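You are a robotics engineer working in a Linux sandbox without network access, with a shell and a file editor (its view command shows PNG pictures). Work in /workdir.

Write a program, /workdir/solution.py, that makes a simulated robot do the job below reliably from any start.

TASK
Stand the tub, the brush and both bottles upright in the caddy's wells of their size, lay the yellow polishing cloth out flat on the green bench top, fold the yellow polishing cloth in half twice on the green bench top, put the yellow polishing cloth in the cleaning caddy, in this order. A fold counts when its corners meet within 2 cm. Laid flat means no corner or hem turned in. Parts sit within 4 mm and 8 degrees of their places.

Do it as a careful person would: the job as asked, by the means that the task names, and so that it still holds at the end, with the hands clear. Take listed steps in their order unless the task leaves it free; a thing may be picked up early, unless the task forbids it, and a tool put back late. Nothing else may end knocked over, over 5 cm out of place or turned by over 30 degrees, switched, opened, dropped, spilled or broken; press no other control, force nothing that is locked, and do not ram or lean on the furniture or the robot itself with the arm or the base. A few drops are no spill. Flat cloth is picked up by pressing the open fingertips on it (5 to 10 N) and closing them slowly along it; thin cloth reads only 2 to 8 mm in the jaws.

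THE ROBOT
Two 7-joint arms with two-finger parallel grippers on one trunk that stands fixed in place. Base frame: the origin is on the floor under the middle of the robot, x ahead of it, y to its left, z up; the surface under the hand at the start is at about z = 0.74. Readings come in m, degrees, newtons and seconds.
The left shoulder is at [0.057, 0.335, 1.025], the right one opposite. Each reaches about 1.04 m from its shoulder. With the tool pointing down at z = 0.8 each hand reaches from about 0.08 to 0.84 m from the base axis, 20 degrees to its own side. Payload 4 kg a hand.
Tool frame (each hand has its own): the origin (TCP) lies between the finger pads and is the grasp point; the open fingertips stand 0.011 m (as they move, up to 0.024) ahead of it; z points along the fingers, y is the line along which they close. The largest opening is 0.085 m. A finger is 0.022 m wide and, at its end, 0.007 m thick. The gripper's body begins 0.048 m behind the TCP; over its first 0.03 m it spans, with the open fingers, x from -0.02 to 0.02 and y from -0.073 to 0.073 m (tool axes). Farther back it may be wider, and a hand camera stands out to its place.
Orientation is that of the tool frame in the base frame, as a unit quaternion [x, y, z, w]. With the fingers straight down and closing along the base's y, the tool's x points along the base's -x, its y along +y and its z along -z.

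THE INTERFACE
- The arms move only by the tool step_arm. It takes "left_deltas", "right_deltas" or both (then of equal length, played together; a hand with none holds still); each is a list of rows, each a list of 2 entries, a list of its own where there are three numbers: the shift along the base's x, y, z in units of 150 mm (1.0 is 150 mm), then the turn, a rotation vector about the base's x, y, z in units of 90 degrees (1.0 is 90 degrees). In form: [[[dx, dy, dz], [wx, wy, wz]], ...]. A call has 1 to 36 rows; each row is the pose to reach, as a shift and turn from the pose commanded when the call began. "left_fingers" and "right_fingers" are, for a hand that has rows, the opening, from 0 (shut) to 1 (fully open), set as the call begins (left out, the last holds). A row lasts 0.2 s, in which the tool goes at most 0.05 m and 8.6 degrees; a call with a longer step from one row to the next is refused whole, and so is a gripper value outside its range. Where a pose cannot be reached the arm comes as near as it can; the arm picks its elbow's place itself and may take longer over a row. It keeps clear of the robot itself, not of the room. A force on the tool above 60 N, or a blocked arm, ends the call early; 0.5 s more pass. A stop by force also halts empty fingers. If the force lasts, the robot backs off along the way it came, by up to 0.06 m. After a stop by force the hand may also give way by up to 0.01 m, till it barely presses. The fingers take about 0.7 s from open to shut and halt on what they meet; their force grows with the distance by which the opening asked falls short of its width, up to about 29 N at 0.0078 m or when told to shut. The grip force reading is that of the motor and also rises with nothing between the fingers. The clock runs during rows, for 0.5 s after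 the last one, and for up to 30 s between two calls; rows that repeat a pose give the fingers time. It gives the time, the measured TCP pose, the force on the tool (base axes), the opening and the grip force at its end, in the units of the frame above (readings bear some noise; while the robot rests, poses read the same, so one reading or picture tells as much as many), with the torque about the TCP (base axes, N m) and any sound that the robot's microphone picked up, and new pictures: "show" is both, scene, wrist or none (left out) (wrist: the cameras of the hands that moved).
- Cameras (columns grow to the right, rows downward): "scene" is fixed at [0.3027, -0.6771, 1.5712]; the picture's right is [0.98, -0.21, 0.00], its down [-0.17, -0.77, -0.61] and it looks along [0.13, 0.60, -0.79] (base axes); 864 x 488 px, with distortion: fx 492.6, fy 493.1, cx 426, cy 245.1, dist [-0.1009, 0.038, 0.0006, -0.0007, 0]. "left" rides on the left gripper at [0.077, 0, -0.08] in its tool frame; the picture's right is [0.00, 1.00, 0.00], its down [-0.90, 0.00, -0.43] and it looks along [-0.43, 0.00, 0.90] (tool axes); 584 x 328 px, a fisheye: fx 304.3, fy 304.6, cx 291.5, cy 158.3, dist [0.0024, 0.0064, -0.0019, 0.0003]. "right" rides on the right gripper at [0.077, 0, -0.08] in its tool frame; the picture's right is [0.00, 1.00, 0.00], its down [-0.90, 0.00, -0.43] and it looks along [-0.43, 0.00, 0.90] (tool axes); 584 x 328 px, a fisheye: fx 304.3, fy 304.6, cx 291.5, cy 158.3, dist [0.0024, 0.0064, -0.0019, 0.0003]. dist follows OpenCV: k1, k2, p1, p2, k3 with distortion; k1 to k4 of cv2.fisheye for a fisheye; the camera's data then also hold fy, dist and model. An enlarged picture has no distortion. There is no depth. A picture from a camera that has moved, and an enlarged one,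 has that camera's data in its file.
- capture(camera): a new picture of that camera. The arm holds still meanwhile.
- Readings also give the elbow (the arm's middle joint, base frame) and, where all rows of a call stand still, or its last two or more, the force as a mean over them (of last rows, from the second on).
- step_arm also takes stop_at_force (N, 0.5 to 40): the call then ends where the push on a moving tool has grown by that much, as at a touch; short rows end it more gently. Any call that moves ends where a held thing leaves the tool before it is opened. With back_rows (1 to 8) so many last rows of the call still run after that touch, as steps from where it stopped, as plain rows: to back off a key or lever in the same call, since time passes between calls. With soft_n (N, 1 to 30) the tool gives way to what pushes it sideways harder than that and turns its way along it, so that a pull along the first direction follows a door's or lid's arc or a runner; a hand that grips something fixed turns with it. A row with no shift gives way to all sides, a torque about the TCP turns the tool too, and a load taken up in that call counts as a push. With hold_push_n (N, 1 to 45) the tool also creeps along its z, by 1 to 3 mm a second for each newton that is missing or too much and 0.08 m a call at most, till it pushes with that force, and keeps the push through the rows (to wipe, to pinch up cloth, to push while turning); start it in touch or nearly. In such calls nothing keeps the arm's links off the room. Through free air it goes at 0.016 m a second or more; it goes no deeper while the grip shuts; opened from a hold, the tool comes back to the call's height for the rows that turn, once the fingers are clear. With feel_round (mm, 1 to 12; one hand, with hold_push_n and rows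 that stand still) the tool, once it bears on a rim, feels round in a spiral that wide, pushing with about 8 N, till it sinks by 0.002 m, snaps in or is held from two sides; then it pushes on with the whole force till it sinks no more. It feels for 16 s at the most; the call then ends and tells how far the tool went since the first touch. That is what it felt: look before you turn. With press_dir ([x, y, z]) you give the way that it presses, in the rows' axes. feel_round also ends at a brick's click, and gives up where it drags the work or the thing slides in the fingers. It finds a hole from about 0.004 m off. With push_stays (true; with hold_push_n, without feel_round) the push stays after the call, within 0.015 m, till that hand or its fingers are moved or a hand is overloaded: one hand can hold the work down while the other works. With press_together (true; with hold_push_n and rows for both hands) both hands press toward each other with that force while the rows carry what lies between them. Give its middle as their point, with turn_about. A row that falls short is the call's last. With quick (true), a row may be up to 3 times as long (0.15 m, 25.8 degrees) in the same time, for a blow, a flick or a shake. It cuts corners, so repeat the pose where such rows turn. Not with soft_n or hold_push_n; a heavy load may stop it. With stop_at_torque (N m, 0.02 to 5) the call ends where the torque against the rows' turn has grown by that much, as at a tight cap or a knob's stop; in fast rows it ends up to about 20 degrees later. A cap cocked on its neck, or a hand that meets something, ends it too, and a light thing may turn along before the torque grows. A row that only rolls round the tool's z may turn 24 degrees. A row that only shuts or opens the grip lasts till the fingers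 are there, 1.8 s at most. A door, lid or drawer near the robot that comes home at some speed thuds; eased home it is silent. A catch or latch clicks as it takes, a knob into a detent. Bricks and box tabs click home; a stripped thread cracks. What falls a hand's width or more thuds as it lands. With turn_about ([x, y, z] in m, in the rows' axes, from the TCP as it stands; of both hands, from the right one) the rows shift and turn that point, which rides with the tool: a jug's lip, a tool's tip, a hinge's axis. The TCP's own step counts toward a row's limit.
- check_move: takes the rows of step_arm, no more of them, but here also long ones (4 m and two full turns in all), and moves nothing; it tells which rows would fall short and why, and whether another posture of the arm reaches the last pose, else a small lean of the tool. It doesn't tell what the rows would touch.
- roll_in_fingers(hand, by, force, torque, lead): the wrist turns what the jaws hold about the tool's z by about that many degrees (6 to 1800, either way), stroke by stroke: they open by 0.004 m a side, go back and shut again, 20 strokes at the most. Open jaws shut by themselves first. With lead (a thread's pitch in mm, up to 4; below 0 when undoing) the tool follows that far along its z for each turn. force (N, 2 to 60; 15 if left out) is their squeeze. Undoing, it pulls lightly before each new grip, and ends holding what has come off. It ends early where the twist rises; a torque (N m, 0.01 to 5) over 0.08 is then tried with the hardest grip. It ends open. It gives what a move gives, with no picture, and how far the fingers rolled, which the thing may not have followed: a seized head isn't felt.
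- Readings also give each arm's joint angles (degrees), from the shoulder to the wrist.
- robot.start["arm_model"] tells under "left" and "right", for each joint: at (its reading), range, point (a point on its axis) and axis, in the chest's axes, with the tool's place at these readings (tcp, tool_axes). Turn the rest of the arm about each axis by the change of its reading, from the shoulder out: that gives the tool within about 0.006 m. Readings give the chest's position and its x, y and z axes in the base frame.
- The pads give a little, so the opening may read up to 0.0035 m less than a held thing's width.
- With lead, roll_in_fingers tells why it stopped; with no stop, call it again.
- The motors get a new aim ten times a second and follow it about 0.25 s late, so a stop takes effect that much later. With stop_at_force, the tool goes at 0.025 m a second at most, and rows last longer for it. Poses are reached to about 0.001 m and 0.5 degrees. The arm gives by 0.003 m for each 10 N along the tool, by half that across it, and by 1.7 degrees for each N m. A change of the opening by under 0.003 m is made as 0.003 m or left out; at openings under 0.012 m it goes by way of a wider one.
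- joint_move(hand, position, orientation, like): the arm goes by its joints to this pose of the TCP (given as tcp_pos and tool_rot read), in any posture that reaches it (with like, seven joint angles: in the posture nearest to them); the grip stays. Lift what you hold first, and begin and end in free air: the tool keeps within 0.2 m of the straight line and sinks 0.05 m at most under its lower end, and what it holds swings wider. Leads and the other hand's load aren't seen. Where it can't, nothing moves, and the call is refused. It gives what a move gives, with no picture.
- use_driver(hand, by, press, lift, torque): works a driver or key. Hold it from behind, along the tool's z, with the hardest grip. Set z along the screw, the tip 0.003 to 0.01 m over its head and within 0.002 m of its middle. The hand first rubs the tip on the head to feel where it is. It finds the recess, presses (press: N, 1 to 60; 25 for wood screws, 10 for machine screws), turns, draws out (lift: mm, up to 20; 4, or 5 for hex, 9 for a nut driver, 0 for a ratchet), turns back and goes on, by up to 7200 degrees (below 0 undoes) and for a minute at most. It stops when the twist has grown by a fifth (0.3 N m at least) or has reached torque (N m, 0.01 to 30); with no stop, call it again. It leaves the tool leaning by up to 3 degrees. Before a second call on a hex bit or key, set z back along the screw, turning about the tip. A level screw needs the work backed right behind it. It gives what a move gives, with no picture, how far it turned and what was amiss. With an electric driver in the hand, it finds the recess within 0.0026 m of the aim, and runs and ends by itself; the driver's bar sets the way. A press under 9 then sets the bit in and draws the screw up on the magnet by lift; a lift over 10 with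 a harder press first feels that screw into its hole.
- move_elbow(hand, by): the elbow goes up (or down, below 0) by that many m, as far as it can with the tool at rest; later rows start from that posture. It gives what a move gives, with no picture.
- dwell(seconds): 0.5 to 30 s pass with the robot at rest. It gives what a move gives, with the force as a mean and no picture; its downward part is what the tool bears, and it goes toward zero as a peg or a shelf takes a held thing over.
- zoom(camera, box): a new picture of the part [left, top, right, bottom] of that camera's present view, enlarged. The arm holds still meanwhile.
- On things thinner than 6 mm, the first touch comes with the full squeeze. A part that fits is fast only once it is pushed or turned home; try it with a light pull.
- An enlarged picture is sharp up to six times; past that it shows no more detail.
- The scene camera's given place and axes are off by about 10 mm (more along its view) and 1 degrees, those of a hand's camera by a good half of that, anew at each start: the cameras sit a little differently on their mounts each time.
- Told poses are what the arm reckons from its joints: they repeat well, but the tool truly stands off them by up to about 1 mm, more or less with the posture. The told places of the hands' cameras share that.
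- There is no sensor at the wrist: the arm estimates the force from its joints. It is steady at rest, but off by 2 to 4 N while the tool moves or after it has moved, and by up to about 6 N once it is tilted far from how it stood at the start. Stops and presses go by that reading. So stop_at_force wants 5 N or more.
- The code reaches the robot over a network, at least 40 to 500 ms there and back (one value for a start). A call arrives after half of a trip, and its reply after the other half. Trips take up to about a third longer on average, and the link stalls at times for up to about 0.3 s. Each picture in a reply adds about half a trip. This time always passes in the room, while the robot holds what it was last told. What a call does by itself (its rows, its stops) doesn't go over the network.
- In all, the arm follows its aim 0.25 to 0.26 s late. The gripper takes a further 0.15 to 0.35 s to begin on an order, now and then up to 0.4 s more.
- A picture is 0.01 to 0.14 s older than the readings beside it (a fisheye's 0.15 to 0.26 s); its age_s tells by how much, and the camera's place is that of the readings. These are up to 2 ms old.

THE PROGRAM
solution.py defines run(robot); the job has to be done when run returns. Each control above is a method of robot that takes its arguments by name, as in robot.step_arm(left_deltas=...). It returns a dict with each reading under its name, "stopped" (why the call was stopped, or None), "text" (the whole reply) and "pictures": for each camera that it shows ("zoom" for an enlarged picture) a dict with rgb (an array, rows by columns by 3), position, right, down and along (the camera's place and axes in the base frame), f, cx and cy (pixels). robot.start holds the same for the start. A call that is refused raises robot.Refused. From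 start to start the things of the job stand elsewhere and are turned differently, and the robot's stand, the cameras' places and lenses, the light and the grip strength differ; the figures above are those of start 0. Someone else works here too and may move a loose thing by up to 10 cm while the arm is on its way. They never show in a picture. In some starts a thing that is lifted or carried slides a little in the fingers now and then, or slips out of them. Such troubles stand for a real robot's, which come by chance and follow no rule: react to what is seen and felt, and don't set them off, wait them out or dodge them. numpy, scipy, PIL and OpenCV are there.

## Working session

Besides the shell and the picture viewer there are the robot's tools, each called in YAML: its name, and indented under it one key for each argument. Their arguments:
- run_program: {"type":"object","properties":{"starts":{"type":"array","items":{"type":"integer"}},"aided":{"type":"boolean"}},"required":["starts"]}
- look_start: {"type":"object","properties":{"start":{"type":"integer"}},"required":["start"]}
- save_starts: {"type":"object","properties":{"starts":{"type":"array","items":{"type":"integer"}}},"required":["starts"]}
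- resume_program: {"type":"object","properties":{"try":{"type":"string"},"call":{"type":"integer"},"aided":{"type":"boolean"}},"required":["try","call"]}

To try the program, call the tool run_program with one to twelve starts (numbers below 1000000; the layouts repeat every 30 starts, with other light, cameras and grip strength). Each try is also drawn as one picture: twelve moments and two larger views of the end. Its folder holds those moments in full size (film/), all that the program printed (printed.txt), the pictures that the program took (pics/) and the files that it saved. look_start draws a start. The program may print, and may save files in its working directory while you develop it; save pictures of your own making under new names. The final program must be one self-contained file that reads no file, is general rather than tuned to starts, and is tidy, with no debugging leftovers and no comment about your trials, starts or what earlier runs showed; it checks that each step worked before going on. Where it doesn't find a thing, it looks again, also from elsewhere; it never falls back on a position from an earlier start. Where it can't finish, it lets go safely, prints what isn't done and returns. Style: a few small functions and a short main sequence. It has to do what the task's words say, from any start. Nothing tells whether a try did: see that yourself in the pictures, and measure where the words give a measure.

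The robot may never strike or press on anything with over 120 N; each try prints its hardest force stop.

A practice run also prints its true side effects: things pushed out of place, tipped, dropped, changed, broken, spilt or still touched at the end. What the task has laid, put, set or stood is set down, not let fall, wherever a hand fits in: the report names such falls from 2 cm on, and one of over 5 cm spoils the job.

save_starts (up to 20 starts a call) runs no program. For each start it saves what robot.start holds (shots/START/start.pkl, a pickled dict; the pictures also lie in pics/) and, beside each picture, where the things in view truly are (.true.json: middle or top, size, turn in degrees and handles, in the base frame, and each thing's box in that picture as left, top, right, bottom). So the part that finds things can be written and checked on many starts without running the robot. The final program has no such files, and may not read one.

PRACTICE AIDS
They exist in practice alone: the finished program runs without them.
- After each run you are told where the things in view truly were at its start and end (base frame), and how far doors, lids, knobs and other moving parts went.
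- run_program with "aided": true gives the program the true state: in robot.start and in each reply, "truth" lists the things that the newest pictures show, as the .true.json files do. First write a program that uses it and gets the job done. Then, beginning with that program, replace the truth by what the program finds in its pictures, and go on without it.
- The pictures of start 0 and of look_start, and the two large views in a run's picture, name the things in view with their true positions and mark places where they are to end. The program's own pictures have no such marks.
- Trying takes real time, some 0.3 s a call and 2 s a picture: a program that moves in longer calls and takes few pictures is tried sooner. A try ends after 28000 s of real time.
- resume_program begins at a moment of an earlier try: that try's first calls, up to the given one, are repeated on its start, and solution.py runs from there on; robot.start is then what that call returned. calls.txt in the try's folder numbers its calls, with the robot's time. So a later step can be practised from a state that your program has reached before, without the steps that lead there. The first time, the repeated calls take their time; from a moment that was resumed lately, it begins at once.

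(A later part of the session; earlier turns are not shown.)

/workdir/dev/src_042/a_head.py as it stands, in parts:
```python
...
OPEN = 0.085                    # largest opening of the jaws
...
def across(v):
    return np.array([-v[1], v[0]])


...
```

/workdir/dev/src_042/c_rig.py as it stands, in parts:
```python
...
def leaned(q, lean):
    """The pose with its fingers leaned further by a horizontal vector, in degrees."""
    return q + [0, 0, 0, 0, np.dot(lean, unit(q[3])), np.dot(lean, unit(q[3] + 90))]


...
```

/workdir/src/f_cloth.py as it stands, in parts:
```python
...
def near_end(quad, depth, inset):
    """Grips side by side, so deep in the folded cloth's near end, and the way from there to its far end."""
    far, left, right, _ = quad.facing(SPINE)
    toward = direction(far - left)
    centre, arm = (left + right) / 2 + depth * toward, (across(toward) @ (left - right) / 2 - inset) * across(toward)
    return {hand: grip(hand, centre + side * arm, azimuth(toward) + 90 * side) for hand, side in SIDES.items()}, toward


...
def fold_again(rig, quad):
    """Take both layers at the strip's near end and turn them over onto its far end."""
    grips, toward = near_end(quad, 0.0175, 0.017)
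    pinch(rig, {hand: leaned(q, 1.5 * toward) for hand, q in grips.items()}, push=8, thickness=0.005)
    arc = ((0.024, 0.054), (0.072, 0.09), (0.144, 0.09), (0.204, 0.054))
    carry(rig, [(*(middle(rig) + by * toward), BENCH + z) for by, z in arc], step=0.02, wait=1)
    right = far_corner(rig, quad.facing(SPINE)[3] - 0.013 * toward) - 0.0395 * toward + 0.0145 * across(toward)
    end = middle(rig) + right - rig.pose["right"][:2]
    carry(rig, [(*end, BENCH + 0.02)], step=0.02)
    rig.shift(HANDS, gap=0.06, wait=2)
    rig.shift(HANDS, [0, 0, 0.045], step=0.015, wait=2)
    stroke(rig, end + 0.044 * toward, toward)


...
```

```bash
cd /workdir && cat src/a_head.py src/b_pic.py src/c_rig.py && cat dev/x48.py && cat dev/build.sh dev/exp.py
```

```text
"""Stow four items in the caddy's wells, then spread, fold and stow the polishing cloth."""
from contextlib import suppress
from functools import cached_property
from itertools import combinations, product
from typing import NamedTuple

import cv2
import numpy as np
from scipy.ndimage import gaussian_filter1d, minimum_filter1d
from scipy.optimize import least_squares
from scipy.spatial.transform import Rotation


class Item(NamedTuple):
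    name: str
    radius: float
    height: float
    body: float         # height of the coloured part
    well: float         # place of its well along the caddy's row


TUB = Item("tub", 0.0216, 0.072, 0.072, 0.0755)
SPRAY = Item("spray bottle", 0.0162, 0.096, 0.072, 0.0115)
BRUSH = Item("brush", 0.0121, 0.073, 0.042, -0.0425)
DROPPER = Item("dropper bottle", 0.0097, 0.070, 0.046, -0.0885)
ITEMS = (TUB, DROPPER, BRUSH, SPRAY)  # the tallest goes last, so that it is in no one's way

BENCH = 0.74                    # height of the bench top
FLOOR = BENCH + 0.004           # floor of the tray, the wells and the compartment
RIM = BENCH + 0.028             # top of the caddy
CADDY = np.array([0.216, 0.292])  # along and across the row of wells
COMPARTMENT = np.array([0, 0.034])  # its middle, from the caddy's
PLAY = 0.0011                   # by which a well's radius exceeds its item's
SIDE = 0.31                     # of the square cloth
COLOURS = {"bench": (143, 165, 125), "grey": (105, 98, 90), "wood": (150, 115, 85), "cloth": (215, 165, 55),
           TUB.name: (78, 115, 80), SPRAY.name: (70, 92, 115), BRUSH.name: (142, 66, 54), DROPPER.name: (180, 106, 46)}

HANDS = ("left", "right")
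SIDES = {"left": 1, "right": -1}
OTHER = {"left": "right", "right": "left"}
SHOULDER = {"left": np.array([0.057, 0.335, 1.025]), "right": np.array([0.057, -0.335, 1.025])}
OPEN = 0.085                    # largest opening of the jaws
TIP = 0.024                     # from the TCP to the shut fingertips


class Trouble(Exception):
    """A step did not work."""


# ---------------------------------------------------------------- plane geometry

def unit(degrees):
    return np.array([np.cos(np.radians(degrees)), np.sin(np.radians(degrees))])


def azimuth(v):
    return np.degrees(np.arctan2(v[1], v[0]))


def norm(v):
    return np.linalg.norm(v, axis=-1)


def direction(v):
    return v / norm(v)[..., None]


def across(v):
    return np.array([-v[1], v[0]])


def nearest(angle, to, period=180):
    return (angle - to + period / 2) % period - period / 2 + to


# ---------------------------------------------------------------- pictures

class Picture:
    """A hand camera's picture, colour-balanced on the bench, with its mount's error taken out."""

    def __init__(self, raw, mount=np.zeros(6), gap=OPEN):
        self.raw = raw
        told = np.array([raw["right"], raw["down"], raw["along"]]).T
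        self.position = raw["position"] + told @ mount[:3]
        self.axes = told @ Rotation.from_rotvec(mount[3:]).as_matrix()
        self.matrix = np.array([[raw["f"], 0, raw["cx"]], [0, raw["fy"], raw["cy"]], [0, 0, 1]])
        self.dist = np.array(raw["dist"], float)
        self.gap = gap

    @cached_property
    def rgb(self):
        rgb = cv2.GaussianBlur(self.raw["rgb"], (0, 0), 0.7)
        hsv = cv2.cvtColor(rgb, cv2.COLOR_RGB2HSV)
        bench = cv2.inRange(hsv, (33, 30, 90), (68, 90, 255)) > 0
        gain = COLOURS["bench"] / np.median(rgb[bench], axis=0) if bench.sum() > 2000 else 1
        return (rgb * gain).astype(np.float32)

    @cached_property
    def labels(self):
        tints = np.diff(np.log(self.rgb + 8))[:, :, None] - np.diff(np.log(np.array(list(COLOURS.values())) + 8))
        return norm(tints).argmin(axis=2)

    def mask(self, colour):
        """1 where that is the nearest of the known colours."""
        return (self.labels == list(COLOURS).index(colour)) * self.clear

    @cached_property
    def clear(self):
        """1 where the fingers hide nothing."""
        rows, columns = np.indices(self.rgb.shape[:2])
        beyond_pad = np.abs(columns - self.raw["cx"]) - 1200 * self.gap
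        finger = (rows > 198) & (beyond_pad > -14) & (beyond_pad < 38 + 1.2 * np.maximum(rows - 228, 0))
        return np.float32(~finger & ((rows < 272) | (beyond_pad < -14)))

    @cached_property
    def over_bench(self):
        """1 within the bench top's outline."""
        bench = cv2.findNonZero(cv2.erode(self.mask("bench"), np.ones((9, 9))))
        inside = np.zeros_like(self.clear)
        if bench is not None:
            cv2.fillConvexPoly(inside, cv2.convexHull(bench), 1)
        return cv2.dilate(inside, np.ones((31, 31)))

    def pixel(self, points):
        q = (points - self.position) @ self.axes
        off = norm(q[..., :2]) + 1e-12
        angle = np.arctan2(off, q[..., 2])
        bent = angle * (1 + sum(k * angle ** (2 * n + 2) for n, k in enumerate(self.dist)))
        return q[..., :2] * (bent / off)[..., None] * np.diag(self.matrix)[:2] + self.matrix[:2, 2]

    def ray(self, pixels):
        pixels = np.asarray(pixels, float)
        flat = cv2.fisheye.undistortPoints(pixels.reshape(-1, 1, 2), self.matrix, self.dist)[:, 0]
        return (np.c_[flat, np.ones(len(flat))] @ self.axes.T).reshape(*pixels.shape[:-1], 3)

    def on_level(self, pixels, z):
        ray = self.ray(pixels)
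        return self.position[:2] + ray[..., :2] * (z - self.position[2]) / ray[..., 2:]

    def sample(self, image, xy, z):
        """The image's values at a 2-D array of points on the level z."""
        uv = self.pixel(np.dstack([xy, np.full(xy.shape[:2], z)])).astype(np.float32)
        return cv2.remap(image, uv[..., 0], uv[..., 1], cv2.INTER_LINEAR)


def grid(centre, half, step):
    """Points of a square patch: rows run along x, columns along y."""
    ticks = np.arange(-round(half / step), round(half / step) + 1) * step
    return np.dstack(np.meshgrid(ticks, ticks, indexing="ij")) + centre


def peak(scores):
    return np.unravel_index(np.argmax(scores), scores.shape)


class Caddy(NamedTuple):
    centre: np.ndarray
    turn: float                 # azimuth of the row of wells, which lies to the right

    def place(self, along, left):
        return self.centre + along * unit(self.turn) + left * unit(self.turn + 90)

    def local(self, xy):
        return (xy - self.centre) @ np.transpose([unit(self.turn), unit(self.turn + 90)])

    def well(self, item):
        return self.place(item.well, -0.11)


def find_caddy(picture, facing=0):
    """The dark rectangle of the caddy's size, turned about that way, or None."""
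    points = grid(np.array([0.5, 0.1]), 0.5, 0.004)
    dark = picture.sample(picture.mask("grey") * (picture.rgb[..., 1] < 140), points, RIM)
    bench = picture.sample(picture.mask("bench"), points, RIM)
    best = (0.7, None)
    for turn in np.arange(-90, 90, 2.0):
        local = np.abs(grid(0, 0.21, 0.004) @ np.array([unit(turn), unit(turn + 90)]).T)
        outside = (local - CADDY / 2).max(axis=2)
        body, border = np.float32(outside < 0), np.float32((outside > 0) & (outside < 0.02))
        scores = cv2.filter2D(dark - bench, -1, body / body.sum())
        scores += cv2.filter2D(bench - dark, -1, border / border.sum()) / 2
        if scores.max() > best[0]:
            best = (scores.max(), Caddy(points[peak(scores)], nearest(turn, facing)))
    return best[1]


def find_well(picture, radius, near, reach):
    """Centre of the dark disc of this radius within reach of a point, and how clear it is."""
    shade = np.log(picture.rgb.mean(axis=2) + 10)
    spokes = np.array([unit(a) for a in range(0, 360, 10)])

    def at(image, centres, radii):
        points = centres[:, None, None] + spokes[:, None] * radii[:, None]
        return picture.sample(image, points.reshape(len(centres), -1, 2), RIM).reshape(points.shape[:3])

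    centres = grid(near, reach, 0.001).reshape(-1, 2)
    ring = radius + np.array([-0.0012, 0.0015])
    step = np.diff(at(shade, centres, ring))[..., 0] * (at(picture.clear, centres, ring).min(axis=2) > 0.99)
    scores = np.clip(step, -0.15, 0.15).mean(axis=1) / 0.15
    centre = centres[np.argmax(scores)]

    radii = radius + np.arange(-0.003, 0.003, 0.0002)
    slope = np.diff(at(np.exp(shade), centre[None], radii)[0])
    edge = np.clip(slope - slope.max(axis=1, keepdims=True) / 2, 0, None) + 1e-9
    rim = centre + spokes * (edge @ (radii[1:] - 0.0001) / edge.sum(axis=1))[:, None]
    weight = np.clip(step[np.argmax(scores)] / 0.15, 0, 1)
    fit = least_squares(lambda p: weight * (norm(rim - p[:2]) - p[2]), [*centre, radius], loss="cauchy", f_scale=0.0004)
    return fit.x[:2], scores.max()


def find_empty_caddy(picture):
    """The caddy, turned so that its four empty wells are where they belong, or None."""
    found = find_caddy(picture)
    for caddy in (found, found._replace(turn=found.turn + 180)) if found else ():
        if all(find_well(picture, item.radius + PLAY, caddy.well(item), 0.018)[1] > 0.6 for item in ITEMS):
            return caddy


def fit_mount(sightings):
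    """The camera mount's error that agrees best with (picture, item, pixel) sightings of wells, and the misfit."""
    def misfit(p):
        wells = dict(zip(ITEMS, p[6:].reshape(-1, 2)))
        errors = [Picture(raw, p[:6]).pixel(np.r_[wells[item], RIM]) - pixel for raw, item, pixel in sightings]
        return np.r_[np.ravel(errors) / 0.3, p[:3] / 0.005, p[3:6] / 0.01]

    guess = {item: Picture(raw).on_level(pixel, RIM) for raw, item, pixel in sightings}
    fit = least_squares(misfit, np.r_[np.zeros(6), np.ravel([guess[item] for item in ITEMS])], loss="soft_l1", x_scale=0.01)
    return fit.x[:6], 0.3 * np.abs(fit.fun[:-6]).max()


def largest_blob(mask):
    count, labels, stats, _ = cv2.connectedComponentsWithStats(mask.astype(np.uint8))
    return labels == (1 + np.argmax(stats[1:, cv2.CC_STAT_AREA]) if count > 1 else -1)


def silhouette(picture, item, foot, axis=(0, 0, 1), sunk=0):
    """Mask of the item's coloured part, were its foot there, its axis that way and so much of it hidden."""
    turn = Rotation.align_vectors([axis], [(0, 0, 1)])[0]
    rims = [(*(item.radius * unit(a)), z) for a in range(0, 360, 20) for z in (sunk, item.body)]
    hull = cv2.convexHull(np.int32(picture.pixel(foot + turn.apply(rims)) * 16))
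    return cv2.fillConvexPoly(np.zeros(picture.clear.shape, np.uint8), hull, 1, shift=4) > 0


def item_mask(picture, item):
    mask = picture.mask(item.name) * picture.over_bench
    cloth = largest_blob(picture.mask("cloth"))
    if cloth.sum() > 300:
        mask *= cv2.morphologyEx(np.uint8(cloth), cv2.MORPH_CLOSE, np.ones((15, 15))) == 0
    return largest_blob(cv2.morphologyEx(mask, cv2.MORPH_OPEN, np.ones((3, 3))))


def spot_item(picture, item):
    """Rough place of the item, or None."""
    rows, columns = np.nonzero(item_mask(picture, item))
    if len(rows) > 25:
        xy = picture.on_level([columns.mean(), rows.mean()], FLOOR + item.body / 2)
        expected = (2 * item.radius * picture.raw["f"] / norm(picture.position - np.r_[xy, FLOOR])) ** 2
        return xy if len(rows) > 0.25 * expected else None


def sight_item(picture, item, near, low=FLOOR + 0.008):
    """The vertical plane through the camera and a standing item's axis, as (normal, offset)."""
    normal = across(direction(near - picture.position[:2]))
    offsets = np.arange(-0.04, 0.04, 0.0001)
    line = (near + offsets[:, None] * normal)[None]
    profile = np.mean([picture.sample(picture.rgb, line, z)[0] for z in low + np.arange(0, 0.025, 0.002)], axis=0)
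    chroma = np.log(profile + 20)
    chroma -= 0.7 * chroma.mean(axis=1, keepdims=True)
    edge = norm(np.gradient(cv2.GaussianBlur(chroma, (1, 0), 0, sigmaY=5), axis=0))
    half = round(item.radius / 0.0001)
    pairs = np.sqrt(edge[:-2 * half] * edge[2 * half:]) * (np.abs(offsets[half:-half]) < 0.008)
    middle = np.argmax(pairs) + half
    flanks = [at - 10 + np.argmax(edge[at - 10:at + 11]) for at in (middle - half, middle + half)]
    return normal, normal @ near + offsets[flanks].mean()


def overlap(picture, item, foot, axis=(0, 0, 1)):
    seen, model = item_mask(picture, item), silhouette(picture, item, foot, axis)
    return (seen & model).sum() / max((seen | model).sum(), 1)


def stands_in_well(picture, item, caddy):
    expected = silhouette(picture, item, np.r_[caddy.well(item), FLOOR], sunk=RIM - FLOOR)
    print("RESULT   in well", item.name, "%.2f" % (picture.mask(item.name)[expected].sum() / expected.sum()))  # DEV
    return picture.mask(item.name)[expected].sum() > 0.1 * expected.sum()


def measure_slide(picture, item, foot):
    """How far below that place the foot of the held item is, from the end that shows beyond the fingertips."""
    votes = 2 * picture.mask(item.name)[:195] - 1
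    return max(np.arange(-0.004, 0.045, 0.001), key=lambda slide: votes[silhouette(picture, item, foot - [0, 0, slide])[:195]].sum())


# ---------------------------------------------------------------- arms
# A pose is [x, y, z, heading, pitch, roll] of the shut fingertips, in m and degrees. The heading is
# the azimuth of the camera's side; pitch leans the fingers toward it, roll to the left of it.

UP = np.array([0, 0, 1.0, 0, 0, 0])
DOWN = Rotation.from_euler("x", np.pi)
ELBOW_OUT = [-15, 35, -40, 90, 25, 70, 0]
PARK = {"left": np.array([0.45, 0.5, 1.02, 0, 0, 0]), "right": np.array([0.45, -0.5, 1.02, 0, 0, 0])}


def pose(xy, z, heading=0.0, pitch=0.0, roll=0.0):
    return np.array([*xy, z, heading, pitch, roll], float)


def rotation(q):
    return Rotation.from_euler("ZXY", [q[3], q[5], -q[4]], degrees=True) * DOWN


def tcp(q):
    return q[:3] - rotation(q).apply([0, 0, TIP])


def leaned(q, lean):
    """The pose with its fingers leaned further by a horizontal vector, in degrees."""
    return q + [0, 0, 0, 0, np.dot(lean, unit(q[3])), np.dot(lean, unit(q[3] + 90))]


def in_reach(hand, q):
    wrist = q[:3] - rotation(q).apply([0, 0, 0.3335])
    return 0.27 <= norm(wrist - SHOULDER[hand]) <= 0.708


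def easy_heading(hand, xy):
    """The heading at which the wrist's last joint is in the middle of its range."""
    return azimuth(xy - SHOULDER[hand][:2]) - 25 * SIDES[hand]


LEANS = sorted(np.arange(-45, 45.1, 0.5), key=abs)


def reachable(hand, q, level=False):
    """The pose, leaned as little as the arm needs; with level, both fingertips stay equally high."""
    along = unit(q[3]) if level else direction(q[:2] - SHOULDER[hand][:2])
    return next((t for t in (leaned(q, a * along) for a in LEANS) if in_reach(hand, t)), q)


def viewpoint(hand, xy, distance, heading=0.0, pitch=17.5):
    """A pose from which the hand's camera sees a place on the bench, clear of the fingers."""
    for lean in LEANS:
        q = leaned(pose((0, 0), 0, heading, pitch), lean * direction(xy - SHOULDER[hand][:2]))
        q[:3] = np.r_[xy, BENCH] - rotation(q).apply(distance * np.array([-0.3, 0, 0.954]) + [0.077, 0, -0.08 - TIP])
        if in_reach(hand, q):
            break
    return q


class Rig:
    """The robot, moved through poses, and what it knows of the bench."""

    def __init__(self, robot):
        self.robot = robot
        self.pose = {hand: np.zeros(6) for hand in HANDS}
        self.mount = {hand: np.zeros(6) for hand in HANDS}
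        self.picture = self.caddy = None
        self.spot = np.array([0.49, -0.2])  # middle of the free place for the cloth
        self.drawn = 1                      # 1 or -1: the cloth was last drawn away from the robot or toward it
        self.note(robot.start)

    def note(self, reply):
        self.reply = reply
        for hand in HANDS:
            turn = Rotation.from_quat(reply[hand + "_tool_rot"])
            heading, roll, pitch = (turn * DOWN).as_euler("ZXY", degrees=True)
            tip = reply[hand + "_tcp_pos"] + turn.apply([0, 0, TIP])
            self.pose[hand] = np.array([*tip, nearest(heading, self.pose[hand][3], 360), -pitch, roll])

    def gap(self, hand):
        return self.reply[hand + "_finger_gap"]

    def pace(self, ways, step):
        """Evenly paced poses along each hand's way, as many for each hand."""
        ways = {hand: np.vstack([self.pose[hand], way]) for hand, way in ways.items()}
        legs = np.diff(list(ways.values()), axis=1)
        counts = np.ceil(np.maximum(norm(legs[..., :3]) / step, norm(legs[..., 3:]) / 5.5).max(axis=0) + 1e-6)
        return {hand: [q for a, b, n in zip(way, way[1:], counts) for q in np.linspace(a, b, int(n) + 1)[1:]] for hand, way in ways.items()}

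    def move(self, ways, gap=None, step=0.04, wait=0, **options):
        """Take hands through their poses together. Tells whether a move with stop_at_force met something."""
        ways = {hand: [q if np.array_equal(q, self.pose[hand]) else reachable(hand, q) for q in way] for hand, way in self.pace(ways, step).items()}
        rows = {hand: way + way[-1:] * wait for hand, way in self.pace(ways, 0.046).items()}
        for first in range(0, len(next(iter(rows.values()))), 36):
            for hand, way in rows.items():
                start, part = self.pose[hand], way[first:first + 36]
                turns = [(rotation(q) * rotation(start).inv()).as_rotvec() / (np.pi / 2) for q in part]
                options[hand + "_deltas"] = [[list((tcp(q) - tcp(start)) / 0.15), list(w)] for q, w in zip(part, turns)]
                if gap is not None:
                    options[hand + "_fingers"] = min(gap / OPEN, 1.0)
                self.pose[hand] = part[-1]
            self.note(self.robot.step_arm(**options))
            if self.reply["stopped"] and "stop_at_force" in options:
                return True
            if self.reply["stopped"] or "out of reach" in self.reply["text"]:
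                raise Trouble(self.reply["stopped"] or "a pose was out of reach")
        return False

    def shift(self, hands, by=(0, 0, 0), **options):
        return self.move({hand: self.pose[hand] + [*by, 0, 0, 0] for hand in hands}, **options)

    def rise(self, hands=HANDS, z=0.93):
        low = [hand for hand in hands if self.pose[hand][2] < z - 0.005]
        if low:
            self.move({hand: self.pose[hand] + (z - self.pose[hand][2]) * UP for hand in low})

    def swing(self, hand, q):
        """Go to a pose in free air by the joints, which unwinds the arm's posture."""
        self.rise([hand])
        try:
            reply = self.robot.joint_move(hand=hand, position=list(tcp(q)), orientation=list(rotation(q).as_quat()), like=ELBOW_OUT)
        except self.robot.Refused:
            return self.move({hand: q})
        self.pose[hand] = q
        self.note(reply)

    def park(self, hand):
        if norm(self.pose[hand][:3] - PARK[hand][:3]) > 0.02:
            self.swing(hand, PARK[hand])

    def look(self, hand, q=None, wait=1, **options):
        """The picture of the hand's camera, from that pose if one is given."""
        if q is not None:
            with suppress(Trouble):
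                self.move({hand: q}, wait=wait, **options)
        self.picture = Picture(self.robot.capture(camera=hand)["pictures"][hand], self.mount[hand], self.gap(hand))
        return self.picture


SUB=[("range(14)","range(7)"),
("leaned(q, 1.5 * toward)","leaned(q, 4 * toward)"),("push=8, thickness=0.005)","push=12, thickness=0.005)\n    rig.look('right')"),
("    stroke(rig, end + 0.044","    rig.look('right')\n    stroke(rig, end + 0.044"),
("    pinch(rig, near_end(quad, 0.0365, 0.018)[0], OPEN, 14, 0.009)\n","    pinch(rig, near_end(quad, P['depth'], 0.018)[0], P['gap'], 14, 0.009); d = P['d']\n    rig.look('right')\n"),
("(0.122, 0.112, 8), (0.09, 0.098, 8)","(0.122, 0.112 - d, 8), (0.09, 0.098 - d, 8)"),
("(0.054, 0.06, 0), (0.03, 0.026, -8), (0.022, 0.014, -8)","(0.054 + d, 0.06, 0), (0.03 + d, 0.026, -8), (0.022 + d, 0.014, -8)"),
("    carry(rig, way[2:], step=0.015)\n","    rig.look('right')\n    carry(rig, way[2:], step=0.015)\n"),
("        if last == 5 and is_stowed(rig, outline):","        if last == 5:")]
S=[4,14,24,10,23,11,17,8,3,16,9,13]
VAR={s:dict(zip(('gap','depth','d'),((.07,.0295,-.012),(.085,.042,.006),(.085,.049,.01))[k%3])) for k,s in enumerate(S)}
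#!/bin/bash
# build.sh [main file] : debug build ; build.sh final
cd /workdir
if [ "$1" = final ]; then cat src/[a-z]_*.py | grep -v '# *DEV$' > solution.py; else cat src/[a-z]_*.py $1 dev/dbg.py > solution.py; fi
python3 -m py_compile solution.py
# exp.py spec.py : cloth-only build with literal->expression substitutions (SUB list) and VAR dict start->params
import sys,glob
spec={}; exec(open(sys.argv[1]).read(),spec)
s=''.join(open(f).read() for f in sorted(glob.glob('/workdir/src/[a-z]_*.py')))
for a,b in spec['SUB']:
    assert s.count(a)==1,(a,s.count(a)); s=s.replace(a,b)
s+=open('/workdir/dev/known.py').read()+f'''
P={{}}; VAR={spec['VAR']!r}
def run(robot):
    rig, st = quick_start(robot); P.update(VAR[st]); print("RESULT variant", P)
    try: stow_cloth(rig); print("The items")
    except Trouble as t: print("Not done", t)
'''+spec.get('EXTRA','')+open('/workdir/dev/dbg.py').read()
open('/workdir/solution.py','w').write(s); compile(s,'s','exec'); print(list(spec['VAR']))
```

```bash
cd /workdir && cp src/f_cloth.py dev/f_cloth_048.py && python3 - <<'E'
p='src/f_cloth.py'; s=open(p).read()
def R(a,b):
    global s
    assert s.count(a)==1,(a,s.count(a)); s=s.replace(a,b)
R("leaned(q, 1.5 * toward)","leaned(q, 4 * toward)")
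R("push=8, thickness=0.005)","push=12, thickness=0.005)")
R("- 0.0395 * toward + 0.0145 * across(toward)","- 0.0425 * toward + 0.012 * across(toward)")
R("near_end(quad, 0.0365, 0.018)[0], OPEN, 14, 0.009)","near_end(quad, 0.0295, 0.018)[0], 0.07, 14, 0.009)")
R("(0.122, 0.112, 8), (0.09, 0.098, 8)","(0.122, 0.124, 8), (0.09, 0.11, 8)")
R("(0.054, 0.06, 0), (0.03, 0.026, -8), (0.022, 0.014, -8)","(0.044, 0.06, 0), (0.02, 0.026, -8), (0.012, 0.014, -8)")
R("range(14)","range(24)")
open(p,'w').write(s)
E
cat src/d_items.py src/e_outline.py; cat dev/dbg.py; cat dev/t_mock.py | head -50
```

```text
# ---------------------------------------------------------------- the caddy and its items

GRASP_Z = RIM + 0.007           # fingertips just over the caddy's top when the item is seated
HOVER = 0.115                   # lift that clears the tallest item


def search(rig, hand, around, find, what, distance=0.52, pitch=17.5, gap=OPEN):
    """What `find` makes of the first picture in which it finds anything, trying several viewpoints."""
    rig.park(OTHER[hand])
    for shift, heading in (((0, 0), 0), ((0.1, 0), 0), ((0, -0.1), -60), ((0, 0.1), 60), ((-0.08, 0), 0), ((0.15, 0), -90)):
        found = find(rig.look(hand, viewpoint(hand, np.add(around, shift), distance, heading, pitch), gap=gap, wait=3))
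        if found is not None:
            return found
    raise Trouble(f"the {what} was not found")


def locate_caddy(rig):
    rig.caddy = search(rig, "left", rig.caddy.centre, lambda picture: find_caddy(picture, rig.caddy.turn), "caddy", gap=None)


def calibrate(rig, hand):
    """Find the hand camera's true place on its mount by seeing the empty wells from all sides."""
    for _ in range(3):
        rig.caddy = search(rig, hand, rig.caddy.centre if rig.caddy else (0.5, 0.13), find_empty_caddy, "caddy")
        sightings = []
        for distance, heading, pitch in ((0.45, 0, 17.5), (0.26, 90, 0), (0.3, 0, 17.5), (0.26, -90, 0)):
            picture = rig.look(hand, viewpoint(hand, rig.caddy.place(0, -0.11), distance, heading, pitch))
            found = {item: find_well(picture, item.radius + PLAY, rig.caddy.well(item), 0.02) for item in ITEMS}
            sightings += [(picture.raw, item, picture.pixel(np.r_[xy, RIM])) for item, (xy, score) in found.items() if score > 0.75]
        mount, misfit = fit_mount(sightings) if len(sightings) >= 14 else (None, np.inf)
        print("RESULT mount", hand, len(sightings), mount is not None and mount * [1000, 1000, 1000, 57.3, 57.3, 57.3], misfit)  # DEV
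        if misfit < 1.5:
            rig.mount[hand] = mount
            return
    raise Trouble(f"the {hand} camera could not be calibrated")


def locate_item(rig, item, heading):
    """The exact place where the item stands, from two pictures of it."""
    near = search(rig, "left", rig.caddy.centre - [0.16, 0], lambda picture: spot_item(picture, item), item.name, 0.42, -8)
    pictures, planes = [], []
    for side in (-heading, heading):
        pictures.append(rig.look("left", reachable("left", pose(near + 0.045 * unit(side), GRASP_Z + HOVER, side), True)))
        near = spot_item(pictures[-1], item)
        if near is None:
            raise Trouble(f"the {item.name} was no longer there")
        normal = across(direction(near - pictures[-1].position[:2]))
        planes.append((normal, normal @ near))
    near = np.linalg.solve(*zip(*planes))
    for _ in range(2):
        near = np.linalg.solve(*zip(*(sight_item(picture, item, near) for picture in pictures)))
    print("RESULT", item.name, near, "overlap", np.array([overlap(picture, item, np.r_[near, FLOOR]) for picture in pictures]))  # DEV
    if min(overlap(picture, item, np.r_[near, FLOOR]) for picture in pictures) < 0.3:
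        raise Trouble(f"the {item.name} was not seen standing")
    return near


def holds(rig, item):
    return abs(rig.gap("left") - 2 * item.radius) < 0.005


def grasp_item(rig, item, q):
    """Take the item that stands at that pose and lift it. Returns its foot's place relative to the fingertips."""
    rig.move({"left": [q + HOVER * UP, q + 0.07 * UP]}, gap=2 * item.radius + 0.016)
    if rig.move({"left": q}, step=0.015, stop_at_force=12):
        raise Trouble(f"the way down to the {item.name} was blocked")
    rig.move({"left": q})
    rig.shift(["left"], gap=2 * item.radius - 0.008)
    if not holds(rig, item):
        raise Trouble(f"the {item.name} was missed")
    held = rig.pose["left"].copy()
    rig.shift(["left"], [0, 0, HOVER], step=0.025)
    return np.r_[np.dot(q[:2] - held[:2], unit(held[3])) * unit(held[3]), FLOOR - held[2]]


def sight_well(rig, item, foot):
    """Hover with the item by its well. Returns the pose that seats it, allowing for a slide in the fingers."""
    q = rig.pose["left"].copy()
    for _ in range(3):
        q[:2] = rig.caddy.well(item) - foot[:2] - 0.015 * unit(q[3])
        picture = rig.look("left", q, step=0.03)
        well, score = find_well(picture, item.radius + PLAY, rig.caddy.well(item), 0.018)
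        slide = measure_slide(picture, item, rig.pose["left"][:3] + foot)
        print("RESULT   well", well - rig.caddy.well(item), score, "slide", slide)  # DEV
        if score > 0.8:
            return np.r_[well - foot[:2], FLOOR - foot[2] + slide, q[3:]]
        locate_caddy(rig)
    raise Trouble(f"the well for the {item.name} was not found")


def release_item(rig, item):
    rig.shift(["left"], gap=2 * item.radius + 0.012, wait=1)
    rig.rise(["left"], GRASP_Z + HOVER)


def insert_item(rig, item, foot):
    """Lower the held item into its well, and let go once it is down on the well's floor."""
    for attempt in range(3):
        seated = sight_well(rig, item, foot)
        rig.move({"left": [seated + 0.09 * UP, seated + 0.04 * UP]}, step=0.025)
        rig.move({"left": seated - 0.008 * UP}, step=0.005, stop_at_force=6)
        if attempt and rig.pose["left"][2] > seated[2] + 0.013:
            rig.shift(["left"], hold_push_n=10, feel_round=4, wait=2)
            rig.move({"left": np.r_[rig.pose["left"][:2], seated[2] - 0.008, seated[3:]]}, step=0.004, stop_at_force=8)
        print("RESULT   seated", (rig.pose["left"] - seated)[:3] * 1000, rig.gap("left"))  # DEV
        if rig.pose["left"][2] < seated[2] + 0.013:
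            return release_item(rig, item)
        rig.rise(["left"], seated[2] + HOVER)
    raise Trouble(f"the {item.name} did not go into its well")


def stow_item(rig, item, heading):
    """Move the item to its well; where that fails, stand it back where it was."""
    q = reachable("left", pose(locate_item(rig, item, heading), GRASP_Z, heading), True)
    try:
        insert_item(rig, item, grasp_item(rig, item, q))
    except Trouble:
        if holds(rig, item):
            rig.rise(["left"])
            rig.move({"left": [pose(q[:2], 0.93, *q[3:]), q + 0.06 * UP]})
            rig.move({"left": q - 0.012 * UP}, step=0.005, stop_at_force=6)
        release_item(rig, item)
        raise


def stow_items(rig):
    """Stow the items, with the jaws aslant to their row, until all are seen to stand in their wells."""
    missing = ITEMS
    for heading in (-45, -45, 45, -45):
        for item in missing:
            try:
                stow_item(rig, item, heading)
            except Trouble as trouble:
                print("Trying again:", trouble)
        locate_caddy(rig)
        picture = rig.look("left", viewpoint("left", rig.caddy.place(0, -0.11), 0.34, 90, -15), gap=OPEN)
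        missing = [item for item in ITEMS if not stands_in_well(picture, item, rig.caddy)]
        if not missing:
            return
    raise Trouble("not in its well: " + ", ".join(item.name for item in missing))


# ---------------------------------------------------------------- the cloth's outline

class Corner(NamedTuple):
    place: np.ndarray
    inward: np.ndarray          # along the bisector
    flaw: float                 # by how much the outline there differs from a neat corner
    index: int                  # in the outline


class Quad(NamedTuple):
    corners: np.ndarray         # anticlockwise
    flaws: np.ndarray           # the outline's largest departure from it, round each corner

    @property
    def sides(self):
        return norm(self.corners - np.roll(self.corners, 1, axis=0))

    def facing(self, degrees):
        """The corners, beginning with the two of the side that faces that way."""
        first = np.argmax((self.corners + np.roll(self.corners, -1, axis=0)) @ unit(degrees))
        return np.roll(self.corners, -first, axis=0)


def cloth_mask(picture, scale=1):
    rgb = cv2.resize(picture.rgb, None, fx=scale, fy=scale, interpolation=cv2.INTER_CUBIC)
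    yellow = np.uint8(rgb[..., 2] + 8 < 0.54 * (rgb[..., 1] + 8))
    sheen = cv2.dilate(yellow, np.ones((4 * scale + 1,) * 2)) & (rgb[..., 0] > 1.15 * rgb[..., 1])
    return largest_blob(yellow | sheen)


def trace_cloth(picture, z):
    """The cloth's outline, anticlockwise in steps of 1 mm, and whether all of it is in view; or None."""
    mask = np.uint8(cloth_mask(picture, 3))
    if mask.sum() < 9000:
        return None
    pixels = (cv2.findContours(mask, cv2.RETR_EXTERNAL, cv2.CHAIN_APPROX_NONE)[0][0][:, 0] - 1) / 3
    open_view = cv2.erode(picture.clear, np.ones((5, 5)), borderValue=0)
    points = gaussian_filter1d(picture.on_level(pixels, z), 2, axis=0, mode="wrap")
    length = np.cumsum(norm(points - np.roll(points, 1, axis=0)))
    outline = np.transpose([np.interp(np.arange(0, length[-1], 0.001), length, p, period=length[-1]) for p in points.T])
    return outline, open_view[tuple(np.int32(pixels).T[::-1])].min() > 0


def find_corners(outline, leg=20):
    """Places where two straight edges of the outline meet at about a right angle, the neatest first."""
    steps = np.arange(-leg, leg + 1)
    pieces = (outline @ [1, 1j])[(np.arange(len(outline))[:, None] + steps) % len(outline)]
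    fits = []
    for angle in (80, 90, 100, 110):
        model = 0.001 * np.abs(steps) * np.exp(-0.5j * np.radians(angle) * np.sign(steps))
        turn = np.exp(1j * np.angle(pieces @ np.conj(model - model.mean())))
        tip = pieces.mean(axis=1) - turn * model.mean()
        flaw = np.abs(pieces - tip[:, None] - turn[:, None] * model).max(axis=1) + 2e-5 * abs(angle - 90)
        fits.append([flaw, tip.real, tip.imag, turn.real, turn.imag])
    fits = np.array(fits)
    fits = fits[fits[:, 0].argmin(axis=0), :, np.arange(len(outline))]
    best = np.nonzero(fits[:, 0] == minimum_filter1d(fits[:, 0], 2 * leg, mode="wrap"))[0]
    return [Corner(fits[k, 1:3], fits[k, 3:], fits[k, 0], k) for k in best[np.argsort(fits[best, 0])] if fits[k, 0] < 0.005]


def fit_quad(outline):
    """The four straight sides that fit the outline best."""
    box = cv2.boxPoints(cv2.minAreaRect(np.float32(outline * 1000))) / 1000
    ends = np.sort([np.argmin(norm(outline - corner)) for corner in box])
    normals, offsets = [], []
    for first, count in zip(ends, np.diff(ends, append=ends[0] + len(outline))):
        side = np.roll(outline, -first, axis=0)[count // 8:max(count * 7 // 8, 2)]
        normals.append(np.linalg.svd(side - side.mean(axis=0), full_matrices=False)[2][1])
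        offsets.append(normals[-1] @ side.mean(axis=0))
    corners = np.array([np.linalg.lstsq([normals[k - 1], normals[k]], [offsets[k - 1], offsets[k]], rcond=None)[0] for k in range(4)])
    astray = np.abs(outline @ np.transpose(normals) - offsets).min(axis=1)
    distances = norm(outline[:, None] - corners)
    flaws = [astray[distances.argmin(axis=1) == k].max(initial=distances[:, k].min()) for k in range(4)]
    return Quad(corners, np.array(flaws))


# ---- development only
import pickle, time, builtins
np.set_printoptions(precision=4, suppress=True, linewidth=200)
_log = open('log.txt', 'a'); _t0 = time.time()
def print(*a): builtins.print(*a, file=_log, flush=True)
class Spy:
    def __init__(s, robot): s.r = robot; s.start = robot.start; s.Refused = robot.Refused; s.n = 0; s.calls = 0; s.truth = None
    def cloth(s):
        th = [t for t in s.truth or [] if 'own_corners' in t]
        if not th: return ''
        C = np.array(th[0]['own_corners']); d = lambda a, b: int(1000 * norm(C[a] - C[b]))
        return f"TRUE open {th[0]['lies_open']} top {th[0]['top_z']} edges {[d(k, k - 1) for k in range(4)]} diag {[d(0, 2), d(1, 3)]} z {np.int32(C[:, 2] * 1000 - 740.5).tolist()}"
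    def __getattr__(s, name):
        import sys
        def call(**kw):
            f = sys._getframe(1); chain = []
            while f and f.f_code.co_name != 'run': chain.append(f.f_code.co_name); f = f.f_back
            chain = [c for c in chain if c not in ('move', 'shift', 'look', '<lambda>', '<genexpr>', '<listcomp>', '<dictcomp>')][:2] or ['run']
            try: r = getattr(s.r, name)(**kw)
            except s.Refused as e: print('REFUSED', name, chain, e); raise
            s.calls += 1
            if name in ('capture', 'zoom'):
                p = next(iter(r['pictures'].values())); s.n += 1; s.truth = r.get('truth'); rig = sys._getframe(1).f_locals.get('self'); h = kw['camera']
                pickle.dump({'pic': p, 'truth': s.truth, 'mount': rig.mount[h] if rig else None, 'gap': rig.gap(h) if rig else None}, open('%03d_%s.pkl' % (s.n, chain[0]), 'wb'))
                th = [t for t in s.truth or [] if 'own_corners' in t]
                print(f'#{s.calls} pic', s.n, h, chain, *([th[0]['own_corners'], th[0]['top_z'], th[0]['lies_open']] if th else []))
            else:
                hands = [h for h in HANDS if h + '_deltas' in kw or kw.get('hand') == h]
                extra = [l for l in r['text'].split('\n') if not l.startswith(('left_', 'right_', 'chest', 't:', 'left joints', 'right joints', 'stops so far'))]
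                print(f"#{s.calls} {time.time()-_t0:.0f}s t={r['t']}", chain, name[0], *[f"| {h[0]} {np.round(r[h+'_tcp_pos'],4)} F{r[h+'_wrist_force']} g{r[h+'_finger_gap']*1000:.1f}/{r[h+'_gripper_force']:.0f} q{np.round(r[h+'_joint angles']).astype(int).tolist()}".replace(', ', ',') for h in hands])
                if extra: print('   TEXT', extra)
            return r
        return call
_run = run
def run(robot):
    try: _run(Spy(robot))
    except Exception:
        import traceback; print(traceback.format_exc()); print('RESULT CRASH')
import sys; sys.argv=['x']; __name__='m'
exec(open('/workdir/dev/lib.py').read()); exec(open('/workdir/dev/mock.py').read().split("    def capture")[0]); import re
class M2(Mock):
    n=0
    def cloth(s): return ''
    def step_arm(s,**k):
        r=Mock.step_arm(s,**k); r['left_finger_gap']=r['right_finger_gap']=.003; return r
for st in (4,11,23):
    d=f'/workdir/runs/041_start{st}'; T=open(d+'/log.txt').read(); pic=lambda n: load(glob.glob(f'{d}/{int(n):03d}_*.pkl')[0])
    P=[pic(n) for n in re.findall(r'RESULT (?:heap|spread|fold1|fold2|stow) (\d+)',T)]; robot=M2(f'x_start{st}'); rig=Rig(robot)
    rig.spot=np.array(re.search(r'RESULT   grips \[(.*?)\]',T)[1].split(),float); cad=find_caddy(P[-1]); it=iter(P)
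    def look(s,hand,q=None,wait=1,**k):
        if q is not None: s.move({hand:q},wait=wait,**k)
        return pic(re.search(r"pic (\d+) right \['far_corner|pic (\d+) right \['flip",T)[2])
    Rig.look=look
    def locate_caddy(rig): rig.caddy=cad
    def survey(rig,closest,z):
        rig.rise(); rig.park('left'); rig.swing('right',viewpoint('right',rig.spot,.58)); print('t',round(robot.t)); return trace_cloth(next(it),z)[0]
    stow_cloth(rig); survey=None
    rig.rise(); fetch(rig,trace_cloth(P[-1],.75)[0]); fetch(rig,trace_cloth(P[0],.75)[0]); let_go(rig)
```

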